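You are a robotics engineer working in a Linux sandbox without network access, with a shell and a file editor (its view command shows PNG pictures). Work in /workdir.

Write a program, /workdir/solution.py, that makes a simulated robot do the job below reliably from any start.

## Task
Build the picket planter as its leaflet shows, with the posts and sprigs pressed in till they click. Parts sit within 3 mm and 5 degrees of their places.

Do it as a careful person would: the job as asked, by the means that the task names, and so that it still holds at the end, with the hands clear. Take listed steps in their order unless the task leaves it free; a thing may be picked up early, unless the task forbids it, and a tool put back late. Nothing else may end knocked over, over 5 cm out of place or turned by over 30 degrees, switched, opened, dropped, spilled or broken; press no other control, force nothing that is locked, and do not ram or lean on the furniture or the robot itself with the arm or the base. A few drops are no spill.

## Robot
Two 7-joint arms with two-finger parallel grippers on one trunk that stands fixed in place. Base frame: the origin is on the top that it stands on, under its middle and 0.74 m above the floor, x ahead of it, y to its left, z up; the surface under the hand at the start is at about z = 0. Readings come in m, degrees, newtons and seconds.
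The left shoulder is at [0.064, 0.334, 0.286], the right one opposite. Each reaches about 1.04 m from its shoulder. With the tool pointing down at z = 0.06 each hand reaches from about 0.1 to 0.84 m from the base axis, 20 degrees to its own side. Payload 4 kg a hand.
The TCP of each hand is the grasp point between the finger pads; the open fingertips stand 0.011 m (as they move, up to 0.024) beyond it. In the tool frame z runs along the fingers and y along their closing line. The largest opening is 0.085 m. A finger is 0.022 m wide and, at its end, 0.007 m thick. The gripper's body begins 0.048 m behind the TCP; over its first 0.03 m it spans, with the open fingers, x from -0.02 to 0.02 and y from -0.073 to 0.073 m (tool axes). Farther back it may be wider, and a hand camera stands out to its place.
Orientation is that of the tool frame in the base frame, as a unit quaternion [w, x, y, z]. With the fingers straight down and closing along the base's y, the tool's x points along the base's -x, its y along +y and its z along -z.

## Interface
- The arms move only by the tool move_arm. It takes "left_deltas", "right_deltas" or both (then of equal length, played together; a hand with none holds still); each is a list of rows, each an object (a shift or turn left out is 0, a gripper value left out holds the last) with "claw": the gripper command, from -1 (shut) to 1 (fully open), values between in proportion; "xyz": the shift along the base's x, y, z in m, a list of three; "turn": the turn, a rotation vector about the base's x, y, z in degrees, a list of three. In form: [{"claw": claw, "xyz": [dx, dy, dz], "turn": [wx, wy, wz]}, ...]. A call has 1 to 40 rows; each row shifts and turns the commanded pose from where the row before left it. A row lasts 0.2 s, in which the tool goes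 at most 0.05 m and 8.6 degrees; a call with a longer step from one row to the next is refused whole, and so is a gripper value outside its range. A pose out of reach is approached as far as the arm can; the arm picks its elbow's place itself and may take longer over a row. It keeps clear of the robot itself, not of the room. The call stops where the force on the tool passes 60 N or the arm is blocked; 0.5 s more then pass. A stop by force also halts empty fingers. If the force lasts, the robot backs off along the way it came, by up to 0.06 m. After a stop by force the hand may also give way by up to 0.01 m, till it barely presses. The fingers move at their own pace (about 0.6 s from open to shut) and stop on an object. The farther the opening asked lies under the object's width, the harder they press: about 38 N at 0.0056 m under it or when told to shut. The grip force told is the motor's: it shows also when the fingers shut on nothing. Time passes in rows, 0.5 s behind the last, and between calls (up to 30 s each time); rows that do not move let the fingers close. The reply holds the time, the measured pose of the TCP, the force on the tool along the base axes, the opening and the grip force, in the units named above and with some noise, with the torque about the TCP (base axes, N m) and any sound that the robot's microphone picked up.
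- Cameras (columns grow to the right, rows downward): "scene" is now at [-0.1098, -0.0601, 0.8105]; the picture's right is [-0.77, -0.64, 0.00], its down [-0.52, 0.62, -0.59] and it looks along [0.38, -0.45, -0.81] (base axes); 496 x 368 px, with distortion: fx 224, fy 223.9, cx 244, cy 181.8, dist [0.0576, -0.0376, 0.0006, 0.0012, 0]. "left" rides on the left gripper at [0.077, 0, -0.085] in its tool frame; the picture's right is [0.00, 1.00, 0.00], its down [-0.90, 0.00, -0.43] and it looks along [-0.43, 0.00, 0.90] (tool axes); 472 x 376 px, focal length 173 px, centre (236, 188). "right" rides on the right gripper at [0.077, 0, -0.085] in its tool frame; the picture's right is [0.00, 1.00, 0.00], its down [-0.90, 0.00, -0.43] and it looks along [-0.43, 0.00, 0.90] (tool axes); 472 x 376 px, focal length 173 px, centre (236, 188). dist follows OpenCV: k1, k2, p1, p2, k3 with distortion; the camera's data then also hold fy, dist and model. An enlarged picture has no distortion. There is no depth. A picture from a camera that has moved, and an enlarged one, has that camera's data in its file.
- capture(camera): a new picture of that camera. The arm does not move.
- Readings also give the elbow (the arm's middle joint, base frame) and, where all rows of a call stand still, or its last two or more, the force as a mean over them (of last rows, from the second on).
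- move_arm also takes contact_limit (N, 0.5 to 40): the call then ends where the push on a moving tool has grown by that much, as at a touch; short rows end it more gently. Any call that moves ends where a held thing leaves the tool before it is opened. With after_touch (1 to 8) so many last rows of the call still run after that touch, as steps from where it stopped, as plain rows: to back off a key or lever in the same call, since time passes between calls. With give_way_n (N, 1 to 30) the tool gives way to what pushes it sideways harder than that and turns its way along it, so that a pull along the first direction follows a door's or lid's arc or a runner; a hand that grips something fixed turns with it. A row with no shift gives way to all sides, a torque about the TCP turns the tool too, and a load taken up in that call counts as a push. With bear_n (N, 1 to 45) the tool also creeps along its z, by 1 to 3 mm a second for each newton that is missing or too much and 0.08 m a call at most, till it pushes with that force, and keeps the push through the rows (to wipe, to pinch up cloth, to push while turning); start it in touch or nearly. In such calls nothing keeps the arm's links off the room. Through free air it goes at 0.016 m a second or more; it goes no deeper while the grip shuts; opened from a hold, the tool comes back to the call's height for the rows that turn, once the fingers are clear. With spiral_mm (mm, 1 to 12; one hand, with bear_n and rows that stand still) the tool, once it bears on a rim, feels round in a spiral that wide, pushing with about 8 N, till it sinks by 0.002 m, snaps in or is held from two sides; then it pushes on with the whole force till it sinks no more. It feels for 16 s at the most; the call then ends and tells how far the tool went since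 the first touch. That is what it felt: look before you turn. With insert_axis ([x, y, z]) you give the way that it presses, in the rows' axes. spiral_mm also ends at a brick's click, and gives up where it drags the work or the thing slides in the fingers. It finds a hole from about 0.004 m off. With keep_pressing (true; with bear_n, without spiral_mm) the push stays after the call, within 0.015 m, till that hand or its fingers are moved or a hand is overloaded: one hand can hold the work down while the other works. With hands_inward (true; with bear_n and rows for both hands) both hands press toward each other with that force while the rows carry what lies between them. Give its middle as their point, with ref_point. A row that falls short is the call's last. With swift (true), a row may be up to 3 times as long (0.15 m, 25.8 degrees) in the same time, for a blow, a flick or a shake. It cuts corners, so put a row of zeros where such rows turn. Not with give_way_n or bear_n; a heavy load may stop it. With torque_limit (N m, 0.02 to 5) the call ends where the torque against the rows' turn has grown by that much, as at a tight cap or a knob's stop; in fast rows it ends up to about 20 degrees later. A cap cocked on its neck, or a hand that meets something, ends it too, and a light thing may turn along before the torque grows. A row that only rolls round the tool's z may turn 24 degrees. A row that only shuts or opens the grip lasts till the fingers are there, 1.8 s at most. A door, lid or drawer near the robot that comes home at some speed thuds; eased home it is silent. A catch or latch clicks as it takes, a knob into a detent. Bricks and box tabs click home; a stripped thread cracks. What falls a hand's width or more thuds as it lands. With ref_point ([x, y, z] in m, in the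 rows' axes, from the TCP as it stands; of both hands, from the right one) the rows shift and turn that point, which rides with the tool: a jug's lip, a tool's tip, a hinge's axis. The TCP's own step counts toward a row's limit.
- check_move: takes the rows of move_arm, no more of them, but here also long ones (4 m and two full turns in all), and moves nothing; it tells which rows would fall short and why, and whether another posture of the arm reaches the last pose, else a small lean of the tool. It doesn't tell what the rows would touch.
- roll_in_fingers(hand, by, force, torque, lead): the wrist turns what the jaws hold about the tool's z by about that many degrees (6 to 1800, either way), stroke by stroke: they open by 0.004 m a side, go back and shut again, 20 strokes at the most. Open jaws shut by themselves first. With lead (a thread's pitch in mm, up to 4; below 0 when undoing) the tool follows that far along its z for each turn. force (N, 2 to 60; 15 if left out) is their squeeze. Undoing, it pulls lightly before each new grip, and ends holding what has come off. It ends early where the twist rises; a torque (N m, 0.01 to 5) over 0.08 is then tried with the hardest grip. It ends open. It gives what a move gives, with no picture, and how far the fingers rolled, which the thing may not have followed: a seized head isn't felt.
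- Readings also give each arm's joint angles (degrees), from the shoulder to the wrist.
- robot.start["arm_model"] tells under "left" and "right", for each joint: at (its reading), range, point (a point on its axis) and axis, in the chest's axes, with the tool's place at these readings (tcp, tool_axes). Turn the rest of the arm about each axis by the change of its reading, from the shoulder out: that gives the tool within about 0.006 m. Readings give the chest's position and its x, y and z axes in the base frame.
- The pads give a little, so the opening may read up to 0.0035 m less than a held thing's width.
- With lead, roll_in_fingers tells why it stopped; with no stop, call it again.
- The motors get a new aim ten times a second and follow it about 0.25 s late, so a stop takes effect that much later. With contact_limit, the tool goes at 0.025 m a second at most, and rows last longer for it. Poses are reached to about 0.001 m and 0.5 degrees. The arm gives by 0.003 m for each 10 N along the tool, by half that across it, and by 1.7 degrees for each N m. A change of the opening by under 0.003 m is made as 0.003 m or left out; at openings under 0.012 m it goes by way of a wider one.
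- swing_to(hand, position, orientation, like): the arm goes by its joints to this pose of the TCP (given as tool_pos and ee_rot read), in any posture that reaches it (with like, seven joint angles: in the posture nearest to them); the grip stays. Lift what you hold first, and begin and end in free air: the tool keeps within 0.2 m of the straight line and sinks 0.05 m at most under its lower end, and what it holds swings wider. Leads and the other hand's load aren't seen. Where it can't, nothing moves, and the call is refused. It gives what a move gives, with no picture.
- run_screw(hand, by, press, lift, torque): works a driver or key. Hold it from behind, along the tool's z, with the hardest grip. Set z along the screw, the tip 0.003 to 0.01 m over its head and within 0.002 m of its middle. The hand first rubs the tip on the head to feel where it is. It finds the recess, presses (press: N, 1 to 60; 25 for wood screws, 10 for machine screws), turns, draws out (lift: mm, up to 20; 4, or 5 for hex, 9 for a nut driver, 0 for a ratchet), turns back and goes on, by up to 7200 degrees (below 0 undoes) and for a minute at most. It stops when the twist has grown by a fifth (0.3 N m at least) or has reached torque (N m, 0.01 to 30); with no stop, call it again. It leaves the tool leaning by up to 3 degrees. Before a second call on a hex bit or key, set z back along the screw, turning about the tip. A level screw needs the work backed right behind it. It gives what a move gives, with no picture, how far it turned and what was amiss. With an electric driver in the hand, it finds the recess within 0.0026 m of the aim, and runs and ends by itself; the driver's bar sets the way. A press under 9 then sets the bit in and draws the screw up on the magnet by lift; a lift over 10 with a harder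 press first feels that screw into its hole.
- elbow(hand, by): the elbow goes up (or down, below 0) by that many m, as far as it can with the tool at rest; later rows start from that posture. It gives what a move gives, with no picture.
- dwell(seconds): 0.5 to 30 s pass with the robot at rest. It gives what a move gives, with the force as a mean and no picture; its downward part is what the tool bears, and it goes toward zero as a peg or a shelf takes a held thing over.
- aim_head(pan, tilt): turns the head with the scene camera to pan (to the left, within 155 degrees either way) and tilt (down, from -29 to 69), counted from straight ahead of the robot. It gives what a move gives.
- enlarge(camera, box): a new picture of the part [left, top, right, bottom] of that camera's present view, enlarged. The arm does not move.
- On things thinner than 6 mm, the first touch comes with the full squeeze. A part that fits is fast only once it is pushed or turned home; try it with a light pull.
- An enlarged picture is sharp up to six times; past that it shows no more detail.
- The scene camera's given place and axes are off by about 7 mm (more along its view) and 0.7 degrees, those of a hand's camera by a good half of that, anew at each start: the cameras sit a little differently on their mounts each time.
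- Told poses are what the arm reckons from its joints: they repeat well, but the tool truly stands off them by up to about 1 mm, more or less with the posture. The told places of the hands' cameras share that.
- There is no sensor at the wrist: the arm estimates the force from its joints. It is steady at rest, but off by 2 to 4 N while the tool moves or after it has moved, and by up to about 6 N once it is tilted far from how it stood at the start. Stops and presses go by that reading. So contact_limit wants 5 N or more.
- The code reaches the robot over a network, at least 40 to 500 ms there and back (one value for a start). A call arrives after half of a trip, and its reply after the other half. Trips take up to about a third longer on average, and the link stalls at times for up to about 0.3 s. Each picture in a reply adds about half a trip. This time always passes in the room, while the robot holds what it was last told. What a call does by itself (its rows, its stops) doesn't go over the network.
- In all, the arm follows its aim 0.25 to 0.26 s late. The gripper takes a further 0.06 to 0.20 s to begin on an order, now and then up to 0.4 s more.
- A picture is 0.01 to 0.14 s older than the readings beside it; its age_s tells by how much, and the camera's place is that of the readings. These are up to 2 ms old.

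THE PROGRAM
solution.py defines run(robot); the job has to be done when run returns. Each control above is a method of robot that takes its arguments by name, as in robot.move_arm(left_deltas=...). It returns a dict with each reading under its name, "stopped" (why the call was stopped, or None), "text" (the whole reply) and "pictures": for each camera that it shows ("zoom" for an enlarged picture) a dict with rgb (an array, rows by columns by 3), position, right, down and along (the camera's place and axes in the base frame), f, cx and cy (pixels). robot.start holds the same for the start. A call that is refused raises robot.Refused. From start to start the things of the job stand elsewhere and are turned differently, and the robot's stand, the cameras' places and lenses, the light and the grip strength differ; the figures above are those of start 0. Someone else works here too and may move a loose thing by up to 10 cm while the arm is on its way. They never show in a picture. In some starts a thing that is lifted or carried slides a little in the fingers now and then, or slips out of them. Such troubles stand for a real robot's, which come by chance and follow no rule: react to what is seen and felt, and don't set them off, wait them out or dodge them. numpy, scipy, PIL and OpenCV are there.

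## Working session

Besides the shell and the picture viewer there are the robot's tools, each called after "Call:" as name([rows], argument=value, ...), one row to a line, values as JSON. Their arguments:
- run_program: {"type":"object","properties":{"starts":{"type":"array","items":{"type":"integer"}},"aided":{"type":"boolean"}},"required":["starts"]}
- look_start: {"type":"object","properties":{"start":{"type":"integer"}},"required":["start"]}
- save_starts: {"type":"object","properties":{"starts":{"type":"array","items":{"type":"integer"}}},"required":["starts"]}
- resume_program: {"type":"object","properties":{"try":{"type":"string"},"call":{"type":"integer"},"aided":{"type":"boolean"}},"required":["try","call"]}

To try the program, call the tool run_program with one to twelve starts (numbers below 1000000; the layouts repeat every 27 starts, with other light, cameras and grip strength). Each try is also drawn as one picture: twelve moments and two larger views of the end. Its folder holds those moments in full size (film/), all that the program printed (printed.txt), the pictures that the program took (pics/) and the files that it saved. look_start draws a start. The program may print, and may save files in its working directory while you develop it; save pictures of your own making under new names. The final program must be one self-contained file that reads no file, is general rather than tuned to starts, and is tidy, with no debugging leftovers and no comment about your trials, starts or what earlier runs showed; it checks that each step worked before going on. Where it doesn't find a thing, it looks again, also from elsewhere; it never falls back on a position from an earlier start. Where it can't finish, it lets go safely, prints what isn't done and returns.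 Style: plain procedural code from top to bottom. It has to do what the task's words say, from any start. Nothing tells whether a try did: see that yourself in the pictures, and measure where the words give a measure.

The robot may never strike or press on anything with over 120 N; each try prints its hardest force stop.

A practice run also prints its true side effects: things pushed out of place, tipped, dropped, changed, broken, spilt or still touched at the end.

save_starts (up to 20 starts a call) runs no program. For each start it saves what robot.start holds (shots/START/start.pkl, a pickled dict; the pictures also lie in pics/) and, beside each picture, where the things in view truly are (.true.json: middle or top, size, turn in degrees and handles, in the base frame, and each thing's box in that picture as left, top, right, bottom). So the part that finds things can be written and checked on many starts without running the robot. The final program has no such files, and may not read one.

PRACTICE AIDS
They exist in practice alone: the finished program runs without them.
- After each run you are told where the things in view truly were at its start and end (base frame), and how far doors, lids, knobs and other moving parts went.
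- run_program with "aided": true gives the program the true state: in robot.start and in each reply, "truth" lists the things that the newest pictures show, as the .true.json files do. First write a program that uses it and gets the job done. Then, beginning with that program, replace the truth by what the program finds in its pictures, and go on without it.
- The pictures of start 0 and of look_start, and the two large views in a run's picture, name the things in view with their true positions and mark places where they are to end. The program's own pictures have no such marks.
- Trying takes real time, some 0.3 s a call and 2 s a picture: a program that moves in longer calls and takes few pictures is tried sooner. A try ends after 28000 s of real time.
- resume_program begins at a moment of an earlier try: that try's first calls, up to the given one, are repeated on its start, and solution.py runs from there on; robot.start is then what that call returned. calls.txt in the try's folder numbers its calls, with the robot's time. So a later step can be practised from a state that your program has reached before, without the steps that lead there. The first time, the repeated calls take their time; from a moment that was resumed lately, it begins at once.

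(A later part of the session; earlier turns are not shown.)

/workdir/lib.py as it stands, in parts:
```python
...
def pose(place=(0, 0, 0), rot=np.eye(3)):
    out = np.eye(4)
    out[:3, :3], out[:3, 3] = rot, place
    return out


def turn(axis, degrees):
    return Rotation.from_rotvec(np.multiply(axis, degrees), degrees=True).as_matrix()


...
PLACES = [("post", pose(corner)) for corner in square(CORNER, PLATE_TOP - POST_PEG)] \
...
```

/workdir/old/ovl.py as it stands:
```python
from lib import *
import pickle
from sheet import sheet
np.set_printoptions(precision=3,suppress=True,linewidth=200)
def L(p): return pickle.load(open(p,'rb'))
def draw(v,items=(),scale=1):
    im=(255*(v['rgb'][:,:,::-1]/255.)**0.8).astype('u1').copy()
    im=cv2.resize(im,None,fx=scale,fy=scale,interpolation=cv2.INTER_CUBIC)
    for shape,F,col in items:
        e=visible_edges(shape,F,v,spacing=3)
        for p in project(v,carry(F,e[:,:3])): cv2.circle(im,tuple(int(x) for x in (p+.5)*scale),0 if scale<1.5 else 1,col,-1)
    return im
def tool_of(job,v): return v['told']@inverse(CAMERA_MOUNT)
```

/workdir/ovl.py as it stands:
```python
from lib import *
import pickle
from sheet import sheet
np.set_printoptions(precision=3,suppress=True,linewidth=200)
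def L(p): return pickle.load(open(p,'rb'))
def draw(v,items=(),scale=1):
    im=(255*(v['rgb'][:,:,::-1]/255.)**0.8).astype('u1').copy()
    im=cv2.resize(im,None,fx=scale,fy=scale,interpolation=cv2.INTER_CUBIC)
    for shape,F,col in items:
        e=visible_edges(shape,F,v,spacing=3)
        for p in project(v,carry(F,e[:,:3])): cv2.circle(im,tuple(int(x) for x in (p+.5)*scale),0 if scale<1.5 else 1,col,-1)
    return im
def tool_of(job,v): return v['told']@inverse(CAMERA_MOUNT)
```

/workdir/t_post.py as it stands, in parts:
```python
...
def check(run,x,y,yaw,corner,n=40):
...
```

Call:
run_program(starts=[151,153,127,128,129,130,131,132,133,134,135,136])

```text
start 151: the program ran to its end; ended at 2084 s after 752 calls; force stops 0; side effects: none; picture: runs/059_start151/film.png
truly, at the start (base frame, m): planter base middle [0.273, -0.151, 0.026], turned -90.0 degrees; fence panel middle [0.245, 0.071, 0.053], turned -81.0 degrees; fence panel middle [0.294, 0.079, 0.053], turned -81.0 degrees; fence panel middle [0.344, 0.087, 0.053], turned -81.0 degrees; fence panel middle [0.393, 0.095, 0.053], turned -81.0 degrees; corner post middle [0.18, 0.124, 0.058], turned -81.0 degrees; corner post middle [0.187, 0.082, 0.058], turned -81.0 degrees; corner post middle [0.194, 0.041, 0.058], turned -81.0 degrees; corner post middle [0.201, -0.001, 0.058], turned -81.0 degrees; tall mandarin sprig middle [0.459, -0.414, 0.017], turned 81.0 degrees; blossom sprig middle [0.381, -0.452, 0.018], turned -76.0 degrees; blossom sprig middle [0.219, -0.435, 0.018], turned -123.0 degrees; short mandarin sprig middle [0.402, -0.159, 0.025], turned 147.0 degrees; short mandarin sprig middle [0.116, -0.131, 0.025], turned 162.0 degrees; short mandarin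 sprig middle [0.457, -0.261, 0.025], turned 43.0 degrees; short mandarin sprig middle [0.492, -0.15, 0.025], turned 144.0 degrees
truly, at the end (base frame, m): planter base middle [0.273, -0.153, 0.026], turned -89.0 degrees; fence panel middle [0.345, -0.152, 0.068], turned 91.0 degrees; fence panel middle [0.272, -0.081, 0.068], turned 1.0 degrees; fence panel middle [0.274, -0.225, 0.068], turned -179.0 degrees; fence panel middle [0.2, -0.154, 0.068], turned 91.0 degrees; corner post middle [0.343, -0.08, 0.057], turned -179.0 degrees; corner post middle [0.346, -0.224, 0.057], turned -89.0 degrees; corner post middle [0.202, -0.226, 0.057], turned 90.0 degrees; corner post middle [0.199, -0.082, 0.057], turned 1.0 degrees; tall mandarin sprig middle [0.273, -0.153, 0.129], turned -8.0 degrees; blossom sprig middle [0.272, -0.099, 0.113], turned 171.0 degrees; blossom sprig middle [0.273, -0.207, 0.113], turned -114.0 degrees; short mandarin sprig middle [0.225, -0.126, 0.11], turned 148.0 degrees; short mandarin sprig middle [0.32, -0.179, 0.11], turned -110.0 degrees; short mandarin sprig middle [0.319, -0.125, 0.11], turned 110.0 degrees; short mandarin sprig middle [0.226, -0.18, 0.11], turned -120.0 degrees
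The planter is built.

start 153: the program ran to its end; ended at 1838 s after 718 calls; force stops 0; side effects: none; picture: runs/059_start153/film.png
truly, at the start (base frame, m): planter base middle [0.245, -0.365, 0.026], turned -90.0 degrees; fence panel middle [0.307, -0.161, 0.053], turned -87.0 degrees; fence panel middle [0.357, -0.159, 0.053], turned -87.0 degrees; fence panel middle [0.407, -0.156, 0.053], turned -87.0 degrees; fence panel middle [0.457, -0.153, 0.053], turned -87.0 degrees; corner post middle [0.249, -0.102, 0.058], turned -87.0 degrees; corner post middle [0.251, -0.144, 0.058], turned -87.0 degrees; corner post middle [0.253, -0.186, 0.058], turned -87.0 degrees; corner post middle [0.256, -0.228, 0.058], turned -87.0 degrees; tall mandarin sprig middle [0.454, -0.41, 0.017], turned -102.0 degrees; blossom sprig middle [0.207, -0.663, 0.018], turned 90.0 degrees; blossom sprig middle [0.085, -0.523, 0.027], turned -138.0 degrees; short mandarin sprig middle [0.447, -0.517, 0.025], turned -143.0 degrees; short mandarin sprig middle [0.23, -0.595, 0.086], turned 90.0 degrees; short mandarin sprig middle [0.398, -0.663, 0.025], turned 62.0 degrees; short mandarin sprig middle [0.31, -0.642, 0.029], turned 30.0 degrees
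truly, at the end (base frame, m): planter base middle [0.245, -0.365, 0.026], turned -90.0 degrees; fence panel middle [0.245, -0.293, 0.068], turned 0.0 degrees; fence panel middle [0.317, -0.365, 0.068], turned -90.0 degrees; fence panel middle [0.244, -0.437, 0.068], turned 180.0 degrees; fence panel middle [0.172, -0.364, 0.068], turned -90.0 degrees; corner post middle [0.316, -0.437, 0.057], turned 180.0 degrees; corner post middle [0.317, -0.293, 0.057], turned 180.0 degrees; corner post middle [0.173, -0.292, 0.057], turned 180.0 degrees; corner post middle [0.172, -0.436, 0.057], turned -91.0 degrees; tall mandarin sprig middle [0.245, -0.365, 0.129], turned -52.0 degrees; blossom sprig middle [0.245, -0.311, 0.113], turned 3.0 degrees; blossom sprig middle [0.245, -0.419, 0.113], turned -116.0 degrees; short mandarin sprig middle [0.198, -0.391, 0.11], turned -108.0 degrees; short mandarin sprig middle [0.198, -0.337, 0.11], turned 136.0 degrees; short mandarin sprig middle [0.292, -0.392, 0.11], turned 66.0 degrees; short mandarin sprig middle [0.292, -0.338, 0.11], turned 75.0 degrees
The planter is built.

start 127: the program ran to its end; ended at 2026 s after 769 calls; force stops 0; side effects: none; picture: runs/059_start127/film.png
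truly, at the start (base frame, m): planter base middle [0.216, -0.367, 0.026], turned -90.0 degrees; fence panel middle [0.23, -0.175, 0.053], turned -88.0 degrees; fence panel middle [0.28, -0.173, 0.053], turned -88.0 degrees; fence panel middle [0.33, -0.171, 0.053], turned -88.0 degrees; fence panel middle [0.38, -0.169, 0.053], turned -88.0 degrees; corner post middle [0.172, -0.114, 0.058], turned -88.0 degrees; corner post middle [0.174, -0.156, 0.058], turned -88.0 degrees; corner post middle [0.176, -0.198, 0.058], turned -88.0 degrees; corner post middle [0.177, -0.24, 0.058], turned -88.0 degrees; tall mandarin sprig middle [0.335, -0.525, 0.105], turned 90.0 degrees; blossom sprig middle [0.03, -0.598, 0.018], turned -152.0 degrees; blossom sprig middle [0.168, -0.457, 0.033], turned 23.0 degrees; short mandarin sprig middle [0.215, -0.658, 0.025], turned 68.0 degrees; short mandarin sprig middle [0.4, -0.369, 0.025], turned 126.0 degrees; short mandarin sprig middle [0.064, -0.419, 0.019], turned 113.0 degrees; short mandarin sprig middle [0.461, -0.629, 0.025], turned -8.0 degrees
truly, at the end (base frame, m): planter base middle [0.216, -0.368, 0.026], turned -90.0 degrees; fence panel middle [0.289, -0.368, 0.068], turned -89.0 degrees; fence panel middle [0.215, -0.296, 0.068], turned -179.0 degrees; fence panel middle [0.216, -0.44, 0.068], turned -180.0 degrees; fence panel middle [0.144, -0.368, 0.068], turned -90.0 degrees; corner post middle [0.289, -0.439, 0.057], turned -179.0 degrees; corner post middle [0.288, -0.295, 0.057], turned -90.0 degrees; corner post middle [0.144, -0.296, 0.057], turned 180.0 degrees; tall mandarin sprig middle [0.216, -0.368, 0.129], turned 105.0 degrees; blossom sprig middle [0.216, -0.314, 0.113], turned 74.0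 degrees; blossom sprig middle [0.217, -0.422, 0.113], turned -80.0 degrees; short mandarin sprig middle [0.263, -0.341, 0.11], turned 132.0 degrees; short mandarin sprig middle [0.17, -0.395, 0.11], turned 131.0 degrees; short mandarin sprig middle [0.169, -0.341, 0.11], turned -166.0 degrees; short mandarin sprig middle [0.263, -0.395, 0.11], turned 130.0 degrees
The planter is built.

start 128: the program ran to its end; ended at 2120 s after 717 calls; force stops 0; side effects: none; picture: runs/059_start128/film.png
truly, at the start (base frame, m): planter base middle [0.318, -0.104, 0.026], turned 0.0 degrees; fence panel middle [0.265, 0.075, 0.053], turned -90.0 degrees; fence panel middle [0.315, 0.075, 0.053], turned -90.0 degrees; fence panel middle [0.365, 0.075, 0.053], turned -90.0 degrees; fence panel middle [0.415, 0.075, 0.053], turned -90.0 degrees; corner post middle [0.21, 0.138, 0.058], turned -90.0 degrees; corner post middle [0.21, 0.096, 0.058], turned -90.0 degrees; corner post middle [0.21, 0.054, 0.058], turned -90.0 degrees; corner post middle [0.21, 0.012, 0.058], turned -90.0 degrees; tall mandarin sprig middle [0.331, -0.276, 0.105], turned 105.0 degrees; blossom sprig middle [0.401, -0.404, 0.02], turned -48.0 degrees; blossom sprig middle [0.12, -0.2, 0.018], turned -51.0 degrees; short mandarin sprig middle [0.467, -0.249, 0.025], turned 58.0 degrees; short mandarin sprig middle [0.283, -0.384, 0.053], turned 148.0 degrees; short mandarin sprig middle [0.493, -0.387, 0.025], turned -164.0 degrees; short mandarin sprig middle [0.468, -0.131, 0.025], turned 111.0 degrees
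truly, at the end (base frame, m): planter base middle [0.317, -0.105, 0.026], turned 0.0 degrees; fence panel middle [0.317, -0.178, 0.068], turned -180.0 degrees; fence panel middle [0.39, -0.105, 0.068], turned -90.0 degrees; fence panel middle [0.245, -0.106, 0.068], turned 90.0 degrees; fence panel middle [0.317, -0.033, 0.068], turned -180.0 degrees; corner post middle [0.245, -0.034, 0.057], turned 90.0 degrees; corner post middle [0.39, -0.176, 0.057], turned 1.0 degrees; corner post middle [0.389, -0.032, 0.057], turned -179.0 degrees; corner post middle [0.246, -0.178, 0.057], turned 90.0 degrees; tall mandarin sprig middle [0.317, -0.105, 0.129], turned 166.0 degrees; blossom sprig middle [0.263, -0.105, 0.113], turned -93.0 degrees; blossom sprig middle [0.371, -0.105, 0.113], turned 4.0 degrees; short mandarin sprig middle [0.291, -0.152, 0.11], turned -36.0 degrees; short mandarin sprig middle [0.345, -0.152, 0.11], turned -169.0 degrees; short mandarin sprig middle [0.344, -0.058, 0.11], turned -171.0 degrees; short mandarin sprig middle [0.29, -0.058, 0.11], turned 11.0 degrees
The planter is built.

start 129: the program ran to its end; ended at 1935 s after 697 calls; force stops 0; side effects: none; picture: runs/059_start129/film.png
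truly, at the start (base frame, m): planter base middle [0.238, -0.316, 0.026], turned -96.0 degrees; fence panel middle [0.3, -0.114, 0.053], turned -86.0 degrees; fence panel middle [0.35, -0.111, 0.053], turned -86.0 degrees; fence panel middle [0.4, -0.108, 0.053], turned -86.0 degrees; fence panel middle [0.449, -0.105, 0.053], turned -86.0 degrees; corner post middle [0.241, -0.055, 0.058], turned -86.0 degrees; corner post middle [0.244, -0.097, 0.058], turned -86.0 degrees; corner post middle [0.246, -0.139, 0.058], turned -86.0 degrees; corner post middle [0.249, -0.18, 0.058], turned -86.0 degrees; tall mandarin sprig middle [0.47, -0.364, 0.017], turned -43.0 degrees; blossom sprig middle [0.497, -0.45, 0.027], turned 129.0 degrees; blossom sprig middle [0.516, -0.38, 0.018], turned -73.0 degrees; short mandarin sprig middle [0.445, -0.605, 0.025], turned -63.0 degrees; short mandarin sprig middle [0.185, -0.47, 0.029], turned -74.0 degrees; short mandarin sprig middle [0.475, -0.227, 0.025], turned 21.0 degrees; apricot kefir jar middle [0.455, 0.03, 0.036], turned -90.0 degrees
truly, at the end (base frame, m): planter base middle [0.238, -0.316, 0.026], turned -96.0 degrees; fence panel middle [0.31, -0.322, 0.068], turned -96.0 degrees; fence panel middle [0.231, -0.387, 0.068], turned -5.0 degrees; fence panel middle [0.166, -0.309, 0.068], turned 84.0 degrees; fence panel middle [0.245, -0.244, 0.068], turned -6.0 degrees; corner post middle [0.302, -0.394, 0.057], turned 174.0 degrees; corner post middle [0.173, -0.237, 0.057], turned 174.0 degrees; corner post middle [0.316, -0.251, 0.057], turned -96.0 degrees; corner post middle [0.159, -0.38, 0.057], turned 174.0 degrees; tall mandarin sprig middle [0.238, -0.316, 0.129], turned -152.0 degrees; blossom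 sprig middle [0.232, -0.369, 0.113], turned -10.0 degrees; blossom sprig middle [0.243, -0.262, 0.113], turned -52.0 degrees; short mandarin sprig middle [0.188, -0.338, 0.11], turned -51.0 degrees; short mandarin sprig middle [0.287, -0.293, 0.11], turned 78.0 degrees; short mandarin sprig middle [0.281, -0.347, 0.11], turned -44.0 degrees; short mandarin sprig middle [0.194, -0.284, 0.11], turned 128.0 degrees
The planter is built.

start 130: the program ran to its end; ended at 1909 s after 737 calls; force stops 0; side effects: none; picture: runs/059_start130/film.png
truly, at the start (base frame, m): planter base middle [0.28, -0.53, 0.026], turned -90.0 degrees; fence panel middle [0.24, -0.331, 0.053], turned -93.0 degrees; fence panel middle [0.29, -0.334, 0.053], turned -93.0 degrees; fence panel middle [0.34, -0.337, 0.053], turned -93.0 degrees; fence panel middle [0.39, -0.339, 0.053], turned -93.0 degrees; corner post middle [0.189, -0.266, 0.058], turned -93.0 degrees; corner post middle [0.187, -0.308, 0.058], turned -93.0 degrees; corner post middle [0.184, -0.35, 0.058], turned -93.0 degrees; corner post middle [0.182, -0.392, 0.058], turned -93.0 degrees; tall mandarin sprig middle [0.121, -0.631, 0.017], turned -165.0 degrees; blossom sprig middle [0.486, -0.642, 0.027], turned 130.0 degrees; blossom sprig middle [0.466, -0.84, 0.018], turned -102.0 degrees; short mandarin sprig middle [0.513, -0.745, 0.025], turned -45.0 degrees; short mandarin sprig middle [0.267, -0.827, 0.025], turned -57.0 degrees; short mandarin sprig middle [0.067, -0.683, 0.021], turned -29.0 degrees; short mandarin sprig middle [0.461, -0.535, 0.025], turned -130.0 degrees
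truly, at the end (base frame, m): planter base middle [0.28, -0.53, 0.026], turned -90.0 degrees; fence panel middle [0.28, -0.459, 0.068], turned 180.0 degrees; fence panel middle [0.352, -0.531, 0.068], turned 90.0 degrees; fence panel middle [0.28, -0.603, 0.068], turned 180.0 degrees; fence panel middle [0.208, -0.53, 0.068], turned 90.0 degrees; corner post middle [0.352, -0.458, 0.057], turned -90.0 degrees; corner post middle [0.208, -0.458, 0.057], turned -180.0 degrees; corner post middle [0.208, -0.602, 0.057], turned 180.0 degrees; corner post middle [0.352, -0.602, 0.057], turned 180.0 degrees; tall mandarin sprig middle [0.28, -0.53, 0.129], turned 62.0 degrees; blossom sprig middle [0.28, -0.476, 0.113], turned 160.0 degrees; blossom sprig middle [0.28, -0.584, 0.113], turned 56.0 degrees; short mandarin sprig middle [0.327, -0.557, 0.11], turned -97.0 degrees; short mandarin sprig middle [0.233, -0.557, 0.11], turned -170.0 degrees; short mandarin sprig middle [0.233, -0.503, 0.11], turned 65.0 degrees; short mandarin sprig middle [0.327, -0.503, 0.11], turned -6.0 degrees
Trouble: the fingers met something on their way to the part.
The planter is built.

start 131: the program ran to its end; ended at 1972 s after 675 calls; force stops 0; side effects: none; picture: runs/059_start131/film.png
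truly, at the start (base frame, m): planter base middle [0.249, -0.323, 0.026], turned -168.0 degrees; fence panel middle [0.203, -0.119, 0.053], turned -92.0 degrees; fence panel middle [0.253, -0.12, 0.053], turned -92.0 degrees; fence panel middle [0.303, -0.122, 0.053], turned -92.0 degrees; fence panel middle [0.353, -0.124, 0.053], turned -92.0 degrees; corner post middle [0.15, -0.054, 0.058], turned -92.0 degrees; corner post middle [0.149, -0.096, 0.058], turned -92.0 degrees; corner post middle [0.147, -0.138, 0.058], turned -92.0 degrees; corner post middle [0.146, -0.18, 0.058], turned -92.0 degrees; tall mandarin sprig middle [0.508, -0.444, 0.017], turned -17.0 degrees; blossom sprig middle [0.078, -0.563, 0.018], turned -124.0 degrees; blossom sprig middle [0.315, -0.475, 0.089], turned 90.0 degrees; short mandarin sprig middle [0.51, -0.553, 0.025], turned -36.0 degrees; short mandarin sprig middle [0.28, -0.545, 0.086], turned 90.0 degrees; short mandarin sprig middle [0.484, -0.314, 0.025], turned -45.0 degrees; short mandarin sprig middle [0.335, -0.637, 0.025], turned -114.0 degrees
truly, at the end (base frame, m): planter base middle [0.249, -0.324, 0.026], turned -168.0 degrees; fence panel middle [0.234, -0.254, 0.068], turned 12.0 degrees; fence panel middle [0.32, -0.31, 0.068], turned -78.0 degrees; fence panel middle [0.263, -0.395, 0.068], turned -168.0 degrees; fence panel middle [0.178, -0.339, 0.068], turned -78.0 degrees; corner post middle [0.334, -0.38, 0.057], turned -169.0 degrees; corner post middle [0.193, -0.409, 0.057], turned -169.0 degrees; corner post middle [0.164, -0.268, 0.057], turned 102.0 degrees; corner post middle [0.304, -0.239, 0.057], turned -78.0 degrees; tall mandarin sprig middle [0.249, -0.324, 0.129], turned -152.0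 degrees; blossom sprig middle [0.196, -0.335, 0.113], turned -29.0 degrees; blossom sprig middle [0.302, -0.313, 0.113], turned 126.0 degrees; short mandarin sprig middle [0.285, -0.364, 0.11], turned -52.0 degrees; short mandarin sprig middle [0.266, -0.273, 0.11], turned -131.0 degrees; short mandarin sprig middle [0.213, -0.284, 0.11], turned -39.0 degrees; short mandarin sprig middle [0.232, -0.375, 0.11], turned -80.0 degrees
Trouble: the part has left the fingers.
The planter is built.

start 132: the program ran to its end; ended at 2028 s after 794 calls; force stops 0; side effects: none; picture: runs/059_start132/film.png
truly, at the start (base frame, m): planter base middle [0.24, -0.529, 0.026], turned -90.0 degrees; fence panel middle [0.3, -0.306, 0.053], turned -94.0 degrees; fence panel middle [0.349, -0.31, 0.053], turned -94.0 degrees; fence panel middle [0.399, -0.313, 0.053], turned -94.0 degrees; fence panel middle [0.449, -0.316, 0.053], turned -94.0 degrees; corner post middle [0.249, -0.24, 0.058], turned -94.0 degrees; corner post middle [0.246, -0.282, 0.058], turned -94.0 degrees; corner post middle [0.243, -0.324, 0.058], turned -94.0 degrees; corner post middle [0.241, -0.366, 0.058], turned -94.0 degrees; tall mandarin sprig middle [0.482, -0.549, 0.017], turned -115.0 degrees; blossom sprig middle [0.178, -0.81, 0.018], turned 113.0 degrees; blossom sprig middle [0.315, -0.675, 0.089], turned 90.0 degrees; short mandarin sprig middle [0.083, -0.629, 0.023], turned 121.0 degrees; short mandarin sprig middle [0.359, -0.835, 0.025], turned -132.0 degrees; short mandarin sprig middle [0.465, -0.622, 0.025], turned 43.0 degrees; short mandarin sprig middle [0.469, -0.782, 0.025], turned 145.0 degrees
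truly, at the end (base frame, m): planter base middle [0.241, -0.528, 0.026], turned -90.0 degrees; fence panel middle [0.24, -0.457, 0.068], turned -179.0 degrees; fence panel middle [0.313, -0.527, 0.068], turned -90.0 degrees; fence panel middle [0.241, -0.6, 0.068], turned 0.0 degrees; fence panel middle [0.169, -0.529, 0.068], turned 90.0 degrees; corner post middle [0.169, -0.6, 0.057], turned 91.0 degrees; corner post middle [0.313, -0.6, 0.057], turned -90.0 degrees; corner post middle [0.312, -0.456, 0.057], turned -90.0 degrees; corner post middle [0.168, -0.456, 0.057], turned -180.0 degrees; tall mandarin sprig middle [0.241, -0.528, 0.129], turned -164.0 degrees; blossom sprig middle [0.241, -0.582, 0.113], turned 69.0 degrees; blossom sprig middle [0.241, -0.474, 0.113], turned -88.0 degrees; short mandarin sprig middle [0.194, -0.501, 0.11], turned 108.0 degrees; short mandarin sprig middle [0.287, -0.501, 0.11], turned -67.0 degrees; short mandarin sprig middle [0.194, -0.555, 0.11], turned 126.0 degrees; short mandarin sprig middle [0.288, -0.555, 0.11], turned -4.0 degrees
Trouble: the short did not go in.
The planter is built.

start 133: the program ran to its end; ended at 2082 s after 686 calls; force stops 0; side effects: none; picture: runs/059_start133/film.png
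truly, at the start (base frame, m): planter base middle [0.28, -0.13, 0.026], turned -90.0 degrees; fence panel middle [0.171, 0.083, 0.053], turned -86.0 degrees; fence panel middle [0.221, 0.086, 0.053], turned -86.0 degrees; fence panel middle [0.271, 0.09, 0.053], turned -86.0 degrees; fence panel middle [0.321, 0.093, 0.053], turned -86.0 degrees; corner post middle [0.112, 0.142, 0.058], turned -86.0 degrees; corner post middle [0.115, 0.1, 0.058], turned -86.0 degrees; corner post middle [0.118, 0.058, 0.058], turned -86.0 degrees; corner post middle [0.12, 0.016, 0.058], turned -86.0 degrees; tall mandarin sprig middle [0.437, -0.228, 0.017], turned 28.0 degrees; blossom sprig middle [0.306, -0.465, 0.018], turned -86.0 degrees; blossom sprig middle [0.226, -0.427, 0.018], turned -67.0 degrees; short mandarin sprig middle [0.435, -0.412, 0.025], turned 72.0 degrees; short mandarin sprig middle [0.052, -0.157, 0.025], turned -167.0 degrees; short mandarin sprig middle [0.451, -0.115, 0.025], turned 61.0 degrees; short mandarin sprig middle [0.508, -0.281, 0.027], turned -76.0 degrees
truly, at the end (base frame, m): planter base middle [0.28, -0.13, 0.026], turned -90.0 degrees; fence panel middle [0.281, -0.058, 0.068], turned 0.0 degrees; fence panel middle [0.281, -0.203, 0.068], turned -180.0 degrees; fence panel middle [0.353, -0.129, 0.068], turned -90.0 degrees; fence panel middle [0.209, -0.131, 0.068], turned 90.0 degrees; corner post middle [0.352, -0.058, 0.057], turned 1.0 degrees; corner post middle [0.352, -0.202, 0.057], turned 91.0 degrees; corner post middle [0.208, -0.202, 0.057], turned 90.0 degrees; corner post middle [0.208, -0.058, 0.057], turned 0.0 degrees; tall mandarin sprig middle [0.28, -0.13, 0.129], turned 102.0 degrees; blossom sprig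 middle [0.28, -0.076, 0.113], turned 0.0 degrees; blossom sprig middle [0.28, -0.184, 0.113], turned -68.0 degrees; short mandarin sprig middle [0.234, -0.157, 0.11], turned -118.0 degrees; short mandarin sprig middle [0.327, -0.157, 0.11], turned 99.0 degrees; short mandarin sprig middle [0.233, -0.103, 0.11], turned 162.0 degrees; short mandarin sprig middle [0.327, -0.103, 0.11], turned -79.0 degrees
Trouble: the blossom is not where it was.
The planter is built.

start 134: the program ran to its end; ended at 1843 s after 674 calls; force stops 0; side effects: none; picture: runs/059_start134/film.png
truly, at the start (base frame, m): planter base middle [0.275, -0.319, 0.026], turned -84.0 degrees; fence panel middle [0.247, -0.102, 0.053], turned -98.0 degrees; fence panel middle [0.296, -0.109, 0.053], turned -98.0 degrees; fence panel middle [0.346, -0.115, 0.053], turned -98.0 degrees; fence panel middle [0.395, -0.122, 0.053], turned -98.0 degrees; corner post middle [0.2, -0.033, 0.058], turned -98.0 degrees; corner post middle [0.195, -0.074, 0.058], turned -98.0 degrees; corner post middle [0.189, -0.116, 0.058], turned -98.0 degrees; corner post middle [0.184, -0.158, 0.058], turned -98.0 degrees; tall mandarin sprig middle [0.389, -0.643, 0.017], turned -55.0 degrees; blossom sprig middle [0.179, -0.466, 0.029], turned -60.0 degrees; blossom sprig middle [0.133, -0.643, 0.018], turned -75.0 degrees; short mandarin sprig middle [0.468, -0.635, 0.025], turned -59.0 degrees; short mandarin sprig middle [0.284, -0.623, 0.023], turned -96.0 degrees; short mandarin sprig middle [0.448, -0.326, 0.025], turned -171.0 degrees; short mandarin sprig middle [0.561, -0.53, 0.025], turned 111.0 degrees
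truly, at the end (base frame, m): planter base middle [0.274, -0.32, 0.026], turned -84.0 degrees; fence panel middle [0.28, -0.393, 0.068], turned -174.0 degrees; fence panel middle [0.202, -0.328, 0.068], turned 96.0 degrees; fence panel middle [0.267, -0.249, 0.068], turned -174.0 degrees; fence panel middle [0.346, -0.314, 0.068], turned -84.0 degrees; corner post middle [0.209, -0.399, 0.057], turned 94.0 degrees; corner post middle [0.353, -0.385, 0.057], turned -175.0 degrees; corner post middle [0.195, -0.256, 0.057], turned -175.0 degrees; corner post middle [0.339, -0.242, 0.057], turned -84.0 degrees; tall mandarin sprig middle [0.274, -0.32, 0.129], turned -57.0 degrees; blossom sprig middle [0.279, -0.374, 0.113], turned -157.0 degrees; blossom sprig middle [0.269, -0.266, 0.113], turned 54.0 degrees; short mandarin sprig middle [0.318, -0.289, 0.11], turned 136.0 degrees; short mandarin sprig middle [0.23, -0.352, 0.11], turned -169.0 degrees; short mandarin sprig middle [0.225, -0.298, 0.11], turned 91.0 degrees; short mandarin sprig middle [0.323, -0.343, 0.11], turned 59.0 degrees
The planter is built.

start 135: the program ran to its end; ended at 1828 s after 684 calls; force stops 0; side effects: none; picture: runs/059_start135/film.png
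truly, at the start (base frame, m): planter base middle [0.22, -0.368, 0.026], turned -88.0 degrees; fence panel middle [0.177, -0.16, 0.053], turned -92.0 degrees; fence panel middle [0.227, -0.162, 0.053], turned -92.0 degrees; fence panel middle [0.277, -0.163, 0.053], turned -92.0 degrees; fence panel middle [0.327, -0.165, 0.053], turned -92.0 degrees; corner post middle [0.124, -0.095, 0.058], turned -92.0 degrees; corner post middle [0.122, -0.137, 0.058], turned -92.0 degrees; corner post middle [0.121, -0.179, 0.058], turned -92.0 degrees; corner post middle [0.12, -0.221, 0.058], turned -92.0 degrees; tall mandarin sprig middle [0.426, -0.255, 0.017], turned 169.0 degrees; blossom sprig middle [0.24, -0.643, 0.018], turned 85.0 degrees; blossom sprig middle [0.035, -0.521, 0.018], turned -148.0 degrees; short mandarin sprig middle [0.373, -0.368, 0.025], turned -14.0 degrees; short mandarin sprig middle [0.374, -0.663, 0.025], turned 57.0 degrees; short mandarin sprig middle [0.458, -0.57, 0.025], turned -17.0 degrees; short mandarin sprig middle [0.465, -0.361, 0.025], turned -48.0 degrees
truly, at the end (base frame, m): planter base middle [0.22, -0.369, 0.026], turned -88.0 degrees; fence panel middle [0.293, -0.367, 0.068], turned -88.0 degrees; fence panel middle [0.218, -0.297, 0.068], turned -178.0 degrees; fence panel middle [0.222, -0.441, 0.068], turned -178.0 degrees; fence panel middle [0.148, -0.37, 0.068], turned -88.0 degrees; corner post middle [0.295, -0.438, 0.057], turned -177.0 degrees; corner post middle [0.146, -0.299, 0.057], turned 92.0 degrees; corner post middle [0.29, -0.294, 0.057], turned -88.0 degrees; tall mandarin sprig middle [0.22, -0.369, 0.129], turned -144.0 degrees; blossom sprig middle [0.222, -0.423, 0.113], turned 126.0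 degrees; blossom sprig middle [0.218, -0.315, 0.113], turned 56.0 degrees; short mandarin sprig middle [0.172, -0.343, 0.11], turned -50.0 degrees; short mandarin sprig middle [0.266, -0.34, 0.11], turned 69.0 degrees; short mandarin sprig middle [0.268, -0.394, 0.11], turned 168.0 degrees; short mandarin sprig middle [0.174, -0.397, 0.11], turned -79.0 degrees
The planter is built.

start 136: the program ran to its end; ended at 2099 s after 753 calls; force stops 0; side effects: none; picture: runs/059_start136/film.png
truly, at the start (base frame, m): planter base middle [0.23, -0.48, 0.026], turned -90.0 degrees; fence panel middle [0.205, -0.291, 0.053], turned -85.0 degrees; fence panel middle [0.255, -0.286, 0.053], turned -85.0 degrees; fence panel middle [0.305, -0.282, 0.053], turned -85.0 degrees; fence panel middle [0.354, -0.277, 0.053], turned -85.0 degrees; corner post middle [0.145, -0.233, 0.058], turned -85.0 degrees; corner post middle [0.148, -0.275, 0.058], turned -85.0 degrees; corner post middle [0.152, -0.316, 0.058], turned -85.0 degrees; corner post middle [0.156, -0.358, 0.058], turned -85.0 degrees; tall mandarin sprig middle [0.022, -0.715, 0.017], turned -143.0 degrees; blossom sprig middle [0.475, -0.63, 0.018], turned 35.0 degrees; blossom sprig middle [0.265, -0.625, 0.089], turned 90.0 degrees; short mandarin sprig middle [0.452, -0.438, 0.025], turned -9.0 degrees; short mandarin sprig middle [0.371, -0.52, 0.023], turned -4.0 degrees; short mandarin sprig middle [0.363, -0.79, 0.025], turned -95.0 degrees; short mandarin sprig middle [-0.018, -0.504, 0.025], turned 176.0 degrees
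truly, at the end (base frame, m): planter base middle [0.229, -0.479, 0.026], turned -90.0 degrees; fence panel middle [0.228, -0.407, 0.068], turned -180.0 degrees; fence panel middle [0.301, -0.479, 0.068], turned -90.0 degrees; fence panel middle [0.229, -0.55, 0.068], turned 0.0 degrees; fence panel middle [0.157, -0.479, 0.068], turned -90.0 degrees; corner post middle [0.301, -0.551, 0.057], turned -90.0 degrees; corner post middle [0.301, -0.407, 0.057], turned -89.0 degrees; tall mandarin sprig middle [0.229, -0.479, 0.129], turned -59.0 degrees; blossom sprig middle [0.229, -0.533, 0.113], turned 110.0 degrees; blossom sprig middle [0.229, -0.425, 0.113], turned -150.0 degrees; short mandarin sprig middle [0.276, -0.506, 0.11], turned -21.0 degrees; short mandarin sprig middle [0.182, -0.452, 0.11], turned -152.0 degrees; short mandarin sprig middle [0.276, -0.452, 0.11], turned 24.0 degrees; short mandarin sprig middle [0.182, -0.506, 0.11], turned 27.0 degrees
Trouble: the planter is not where it was.
The planter is built.
```

```bash
cd /workdir; cat tmp/chk.py; cat t_post.py; ls runs/059_start131; head -30 runs/059_start131/calls.txt; cat runs/059_start131/printed.txt
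```

```text
import sys; sys.path.insert(0,'/workdir')
from t_post import *
ims=[check('runs/047_start113',.23,-.48,-90,c) for c in ((.158,-.552),(.158,-.408))]
cv2.imwrite('tmp/a.png',np.hstack(ims))
# true end positions copied from the run's reply: base (x,y,yaw), then panels, posts (x,y,yaw), then sprigs (x,y)
E={
112:((.218,-.36,-91),[(.291,-.362,-91),(.219,-.288,178),(.216,-.433,-1),(.145,-.359,89)],[(.144,-.431,-1),(.288,-.434,179),(.291,-.29,-91),(.148,-.287,-91)],[(.218,-.36),(.219,-.306),(.217,-.414),(.265,-.335),(.172,-.332),(.17,-.386),(.264,-.388)]),
113:((.23,-.48,-90),[(.231,-.408,-180),(.303,-.48,90),(.23,-.553,180),(.158,-.48,-90)],[(.302,-.552,180),(.302,-.408,-90)],[(.23,-.48),(.23,-.426),(.23,-.534),(.183,-.453),(.277,-.507),(.277,-.453),(.183,-.507)]),
114:((.279,-.121,-174),[(.286,-.194,-174),(.352,-.114,96),(.273,-.049,6),(.208,-.129,-84)],[(.201,-.056,96),(.344,-.042,6),(.358,-.186,6),(.215,-.2,95)],[(.279,-.121),(.226,-.126),(.333,-.116),(.248,-.077),(.302,-.072),(.257,-.17),(.311,-.165)]),
115:((.272,-.114,-85),[(.279,-.186,-175),(.344,-.108,95),(.265,-.042,5),(.2,-.12,-85)],[(.206,-.192,95),(.35,-.179,94),(.337,-.036,5),(.194,-.049,-86)],[(.272,-.114),(.267,-.06),(.276,-.168),(.227,-.145),(.321,-.137),(.316,-.083),(.223,-.091)]),
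116:((.305,-.443,-95),[(.311,-.372,175),(.378,-.45,85),(.3,-.515,175),(.234,-.436,-95)],[(.383,-.377,-95),(.371,-.521,-95),(.24,-.365,-95),(.227,-.508,176)],[(.305,-.443),(.301,-.496),(.31,-.389),(.354,-.42),(.256,-.465),(.261,-.412),(.35,-.474)]),
117:((.24,-.115,-92),[(.313,-.117,89),(.243,-.044,178),(.239,-.187,-1),(.168,-.114,-92)],[(.17,-.041,89),(.314,-.045,179),(.31,-.189,179),(.167,-.185,88)],[(.24,-.115),(.242,-.061),(.239,-.169),(.194,-.087),(.288,-.089),(.193,-.141),(.286,-.143)]),
118:((.264,-.424,-88),[(.262,-.352,-178),(.337,-.421,-88),(.267,-.497,2),(.192,-.427,-87)],[(.339,-.493,-178),(.334,-.349,-177),(.19,-.355,-177),(.195,-.499,-178)],[(.264,-.424),(.262,-.37),(.266,-.478),(.312,-.449),(.31,-.395),(.217,-.399),(.219,-.453)]),
119:((.308,-.419,3),[(.38,-.415,93),(.312,-.492,3),(.237,-.423,-87),(.303,-.348,-176)],[(.24,-.495,-176),(.384,-.487,-177),(.376,-.343,-176),(.232,-.352,-86)],[(.308,-.419),(.362,-.416),(.254,-.423),(.332,-.371),(.284,-.468),(.338,-.464),(.278,-.374)]),
120:((.28,-.531,-90),[(.28,-.458,-180),(.352,-.53,90),(.28,-.603,180),(.208,-.531,90)],[(.208,-.602,0),(.352,-.603,-91),(.208,-.458,-93),(.352,-.459,-92)],[(.28,-.531),(.28,-.585),(.28,-.477),(.233,-.503),(.233,-.557),(.327,-.558),(.327,-.504)]),
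121:((.172,-.068,-88),[(.171,.004,2),(.245,-.067,92),(.174,-.141,2),(.1,-.071,92)],[(.102,-.142,-178),(.098,.002,1),(.242,.006,-179),(.246,-.138,92)],[(.172,-.068),(.171,-.014),(.174,-.122),(.126,-.097),(.218,-.04),(.125,-.043),(.22,-.094)]),
122:((.298,-.119,-6),[(.291,-.192,-6),(.37,-.127,-96),(.227,-.112,84),(.306,-.048,-5)],[(.362,-.198,-6),(.377,-.055,174),(.233,-.04,173),(.219,-.184,85)],[(.298,-.119),(.244,-.114),(.352,-.125),(.266,-.163),(.276,-.07),(.329,-.075),(.32,-.168)]),
123:((.299,-.514,-87),[(.296,-.442,-177),(.372,-.509,93),(.303,-.586,-177),(.228,-.517,-87)],[(.374,-.582,-176),(.224,-.445,-87),(.231,-.589,-177),(.368,-.438,-87)],[(.299,-.514),(.297,-.46),(.302,-.567),(.345,-.484),(.251,-.489),(.254,-.543),(.347,-.538)])}
for n,(b,pan,pos,spr) in E.items():
    base=pose((b[0],b[1],0),turn(Z,b[2])); worst=0
    for kinds,pts in ((['panel']*4,pan),(['post']*4,pos),(['tall']+['blossom']*2+['short']*4,spr)):
        for k,p in zip(kinds,pts):
            worst=max(worst,min(np.linalg.norm((base@F)[:2,3]-p[:2]) for kk,F in PLACES if kk==k))
    print(n,'worst offset %.1f mm'%(worst*1000),'worst turn',max(abs((p[2]-b[2]+45)%90-45) for p in pan+pos))
from ovl import *
import glob,json,sys
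from PIL import Image
def view_of(f):
    c=json.load(open(f[:-3]+'json')); F=pose(c['position'],Rotation.from_matrix(np.column_stack([c['right'],c['down'],c['along']])).as_matrix())
    rgb=np.array(Image.open(f).convert('RGB'))
    return dict(frame=F,told=F,rgb=rgb,f=c['f'],cx=c['cx'],cy=c['cy'],free_range=np.full((rgb.shape[0]//4+1,rgb.shape[1]//4+1),9,np.float32))
def check(run,x,y,yaw,corner,n=40):
    base=pose((x,y,0),turn(Z,yaw)); k=min(range(4),key=lambda k:np.linalg.norm((base@PLACES[k][1])[:2,3]-corner))
    rest=joined_shape('base',[p for j,p in enumerate(PLACES[:8]) if j!=k]); out=[]
    for f in sorted(glob.glob(run+'/pics/*zoom.png'))[-n:]:
        v=view_of(f)
        if not lookup(v,carry(base@PLACES[k][1],np.array([[0,0,.1]])))[2].all() or np.linalg.norm(v['frame'][:3,3]-base[:3,3])>0.45: continue
        b,s=fit_shape(rest,base,[v],(8,8,8,1,1,2),tries=400)
        if s<0.3: continue
        home=b@PLACES[k][1]; F,s2=fit_shape(MODELS['post']['shape'],home,[v],(1,1,6,1,1,1),hiders=placed_pieces(b,rest['pieces']),tries=300)
        out.append((s2,s,pose_error(home,F),v,home,f))
    out.sort(key=lambda o:-o[0]-o[1])
    for o in out[:3]: print(run,o[5][-12:],'share %.2f/%.2f'%o[:2],'off mm',(o[2][:3]*1000).round(1),'deg',np.degrees(o[2][3:]).round(1))
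    o=out[0]; im=draw(o[3]); c=project(o[3],carry(o[4],0.08*Z)); cv2.circle(im,tuple(int(a) for a in c),35,(0,0,255),2); cv2.putText(im,run[-3:],(5,25),0,0.9,(255,0,0),2)
    return cv2.resize(im,(472,376))
if __name__=='__main__':
    ims=[check('runs/044_start100',.216,-.367,-89.5,(.145,-.44)),check('runs/044_start107',.276,-.319,-85,(.354,-.384)),
         check('runs/044_start108',.22,-.372,-88,(.15,-.446)),check('runs/044_start109',.23,-.48,-90,(.158,-.552))]
    cv2.imwrite('tmp/a.png',np.vstack([np.hstack(ims[:2]),np.hstack(ims[2:])]))
calls.txt
film
film.png
pics
printed.txt
solution.py
1 3.6 s swing_to
2 6.1 s swing_to
3 7.8 s swing_to
4 10.0 s swing_to
5 10.3 s enlarge
6 13.1 s swing_to
7 15.3 s swing_to
8 15.6 s enlarge
9 18.3 s swing_to
10 18.6 s enlarge
11 21.1 s swing_to
12 21.5 s enlarge
13 26.1 s swing_to
14 26.4 s enlarge
15 30.1 s swing_to
16 30.4 s enlarge
17 34.6 s swing_to
18 35.0 s enlarge
19 39.2 s swing_to
20 43.5 s swing_to
21 43.9 s enlarge
22 45.8 s swing_to
23 47.6 s swing_to
24 51.8 s swing_to
25 52.2 s enlarge
26 55.7 s swing_to
27 56.9 s swing_to
28 61.1 s swing_to
29 62.4 s swing_to
30 62.7 s enlarge
Trouble: the part has left the fingers.
The planter is built.
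```

View /workdir/runs/059_start136/film.png

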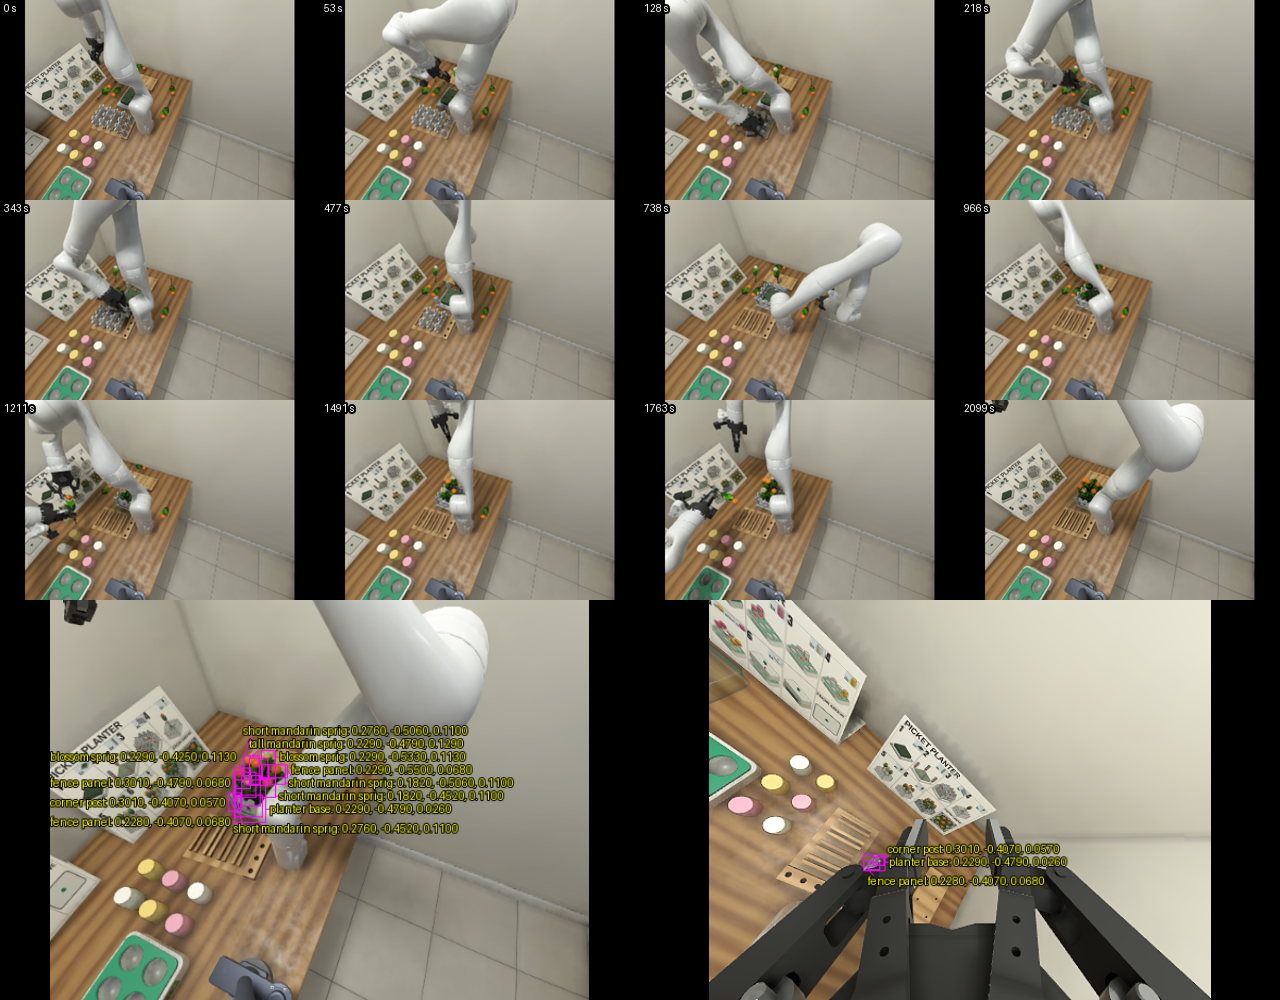

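```bash
cd /workdir; export OMP_NUM_THREADS=1; cat > tmp/chk2.py <<'E'
import sys; sys.path.insert(0,'/workdir')
from t_post import *
ims=[check('runs/059_start127',.216,-.368,-90,(.144,-.44)),check('runs/059_start135',.22,-.369,-88,(.15,-.443))]+[check('runs/059_start136',.229,-.479,-90,c) for c in ((.157,-.551),(.157,-.407))]
cv2.imwrite('tmp/a.png',np.vstack([np.hstack(ims[:2]),np.hstack(ims[2:])]))
E={
151:((.273,-.153,-89),[(.345,-.152,91),(.272,-.081,1),(.274,-.225,-179),(.2,-.154,91)],[(.343,-.08,-179),(.346,-.224,-89),(.202,-.226,90),(.199,-.082,1)],[(.273,-.153),(.272,-.099),(.273,-.207),(.225,-.126),(.32,-.179),(.319,-.125),(.226,-.18)]),
153:((.245,-.365,-90),[(.245,-.293,0),(.317,-.365,-90),(.244,-.437,180),(.172,-.364,-90)],[(.316,-.437,180),(.317,-.293,180),(.173,-.292,180),(.172,-.436,-91)],[(.245,-.365),(.245,-.311),(.245,-.419),(.198,-.391),(.198,-.337),(.292,-.392),(.292,-.338)]),
127:((.216,-.368,-90),[(.289,-.368,-89),(.215,-.296,-179),(.216,-.44,-180),(.144,-.368,-90)],[(.289,-.439,-179),(.288,-.295,-90),(.144,-.296,180)],[(.216,-.368),(.216,-.314),(.217,-.422),(.263,-.341),(.17,-.395),(.169,-.341),(.263,-.395)]),
128:((.317,-.105,0),[(.317,-.178,-180),(.39,-.105,-90),(.245,-.106,90),(.317,-.033,-180)],[(.245,-.034,90),(.39,-.176,1),(.389,-.032,-179),(.246,-.178,90)],[(.317,-.105),(.263,-.105),(.371,-.105),(.291,-.152),(.345,-.152),(.344,-.058),(.29,-.058)]),
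129:((.238,-.316,-96),[(.31,-.322,-96),(.231,-.387,-5),(.166,-.309,84),(.245,-.244,-6)],[(.302,-.394,174),(.173,-.237,174),(.316,-.251,-96),(.159,-.38,174)],[(.238,-.316),(.232,-.369),(.243,-.262),(.188,-.338),(.287,-.293),(.281,-.347),(.194,-.284)]),
130:((.28,-.53,-90),[(.28,-.459,180),(.352,-.531,90),(.28,-.603,180),(.208,-.53,90)],[(.352,-.458,-90),(.208,-.458,-180),(.208,-.602,180),(.352,-.602,180)],[(.28,-.53),(.28,-.476),(.28,-.584),(.327,-.557),(.233,-.557),(.233,-.503),(.327,-.503)]),
131:((.249,-.324,-168),[(.234,-.254,12),(.32,-.31,-78),(.263,-.395,-168),(.178,-.339,-78)],[(.334,-.38,-169),(.193,-.409,-169),(.164,-.268,102),(.304,-.239,-78)],[(.249,-.324),(.196,-.335),(.302,-.313),(.285,-.364),(.266,-.273),(.213,-.284),(.232,-.375)]),
132:((.241,-.528,-90),[(.24,-.457,-179),(.313,-.527,-90),(.241,-.6,0),(.169,-.529,90)],[(.169,-.6,91),(.313,-.6,-90),(.312,-.456,-90),(.168,-.456,-180)],[(.241,-.528),(.241,-.582),(.241,-.474),(.194,-.501),(.287,-.501),(.194,-.555),(.288,-.555)]),
133:((.28,-.13,-90),[(.281,-.058,0),(.281,-.203,-180),(.353,-.129,-90),(.209,-.131,90)],[(.352,-.058,1),(.352,-.202,91),(.208,-.202,90),(.208,-.058,0)],[(.28,-.13),(.28,-.076),(.28,-.184),(.234,-.157),(.327,-.157),(.233,-.103),(.327,-.103)]),
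134:((.274,-.32,-84),[(.28,-.393,-174),(.202,-.328,96),(.267,-.249,-174),(.346,-.314,-84)],[(.209,-.399,94),(.353,-.385,-175),(.195,-.256,-175),(.339,-.242,-84)],[(.274,-.32),(.279,-.374),(.269,-.266),(.318,-.289),(.23,-.352),(.225,-.298),(.323,-.343)]),
135:((.22,-.369,-88),[(.293,-.367,-88),(.218,-.297,-178),(.222,-.441,-178),(.148,-.37,-88)],[(.295,-.438,-177),(.146,-.299,92),(.29,-.294,-88)],[(.22,-.369),(.222,-.423),(.218,-.315),(.172,-.343),(.266,-.34),(.268,-.394),(.174,-.397)]),
136:((.229,-.479,-90),[(.228,-.407,-180),(.301,-.479,-90),(.229,-.55,0),(.157,-.479,-90)],[(.301,-.551,-90),(.301,-.407,-89)],[(.229,-.479),(.229,-.533),(.229,-.425),(.276,-.506),(.182,-.452),(.276,-.452),(.182,-.506)])}
for n,(b,pan,pos,spr) in E.items():
    base=pose((b[0],b[1],0),turn(Z,b[2])); worst=0
    for kinds,pts in ((['panel']*4,pan),(['post']*4,pos),(['tall']+['blossom']*2+['short']*4,spr)):
        for k,p in zip(kinds,pts):
            worst=max(worst,min(np.linalg.norm((base@F)[:2,3]-p[:2]) for kk,F in PLACES if kk==k))
    print(n,'worst offset %.1f mm'%(worst*1000),'worst turn',max(abs((p[2]-b[2]+45)%90-45) for p in pan+pos))
E
python3 tmp/chk2.py; for s in 130 131 132 133 136; do echo == $s; grep -v -E "s (swing_to|enlarge|move_arm)$" runs/059_start$s/calls.txt | head; done
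```

```text
runs/059_start127 580_zoom.png share 0.51/0.58 off mm [-0.1 -0.  -0.7] deg [-0.  -0.2  0. ]
runs/059_start127 688_zoom.png share 0.62/0.41 off mm [-0.1 -0.   0.6] deg [-0.2 -0.  -0. ]
runs/059_start127 585_zoom.png share 0.57/0.46 off mm [-0.1  0.  -1. ] deg [-0.1 -0.1 -0. ]
runs/059_start135 573_zoom.png share 0.66/0.38 off mm [-0.2 -0.  -0. ] deg [-0.  -0.1  0.1]
runs/059_start135 526_zoom.png share 0.43/0.60 off mm [-0.  -0.   0.1] deg [ 0.1 -0.1  0. ]
runs/059_start135 623_zoom.png share 0.60/0.40 off mm [-0.  -0.  -0.2] deg [-0.1 -0.   0. ]
runs/059_start136 740_zoom.png share 0.64/0.32 off mm [ 0.  -0.1  1.1] deg [0.2 0.2 0. ]
runs/059_start136 735_zoom.png share 0.58/0.32 off mm [0.1 0.  0.8] deg [0.1 0.3 0. ]
runs/059_start136 635_zoom.png share 0.46/0.36 off mm [0.1 0.1 0.2] deg [-0.2  0.1  0. ]
runs/059_start136 653_zoom.png share 0.64/0.46 off mm [ 0.   0.  -0.3] deg [-0.1  0.  -0. ]
runs/059_start136 578_zoom.png share 0.59/0.46 off mm [-0.1  0.   1.1] deg [0.2 0.  0.1]
runs/059_start136 740_zoom.png share 0.69/0.32 off mm [ 0.1  0.1 -0.4] deg [-0.   0.1  0.1]
151 worst offset 1.1 mm worst turn 1
153 worst offset 1.4 mm worst turn 1
127 worst offset 1.4 mm worst turn 1
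128 worst offset 1.4 mm worst turn 1
129 worst offset 1.6 mm worst turn 1
130 worst offset 1.0 mm worst turn 0
131 worst offset 1.1 mm worst turn 1
132 worst offset 1.4 mm worst turn 1
133 worst offset 1.4 mm worst turn 1
134 worst offset 2.1 mm worst turn 2
135 worst offset 1.5 mm worst turn 1
136 worst offset 1.0 mm worst turn 1
== 130
== 131
325 792.5 s dwell
== 132
== 133
== 136
```

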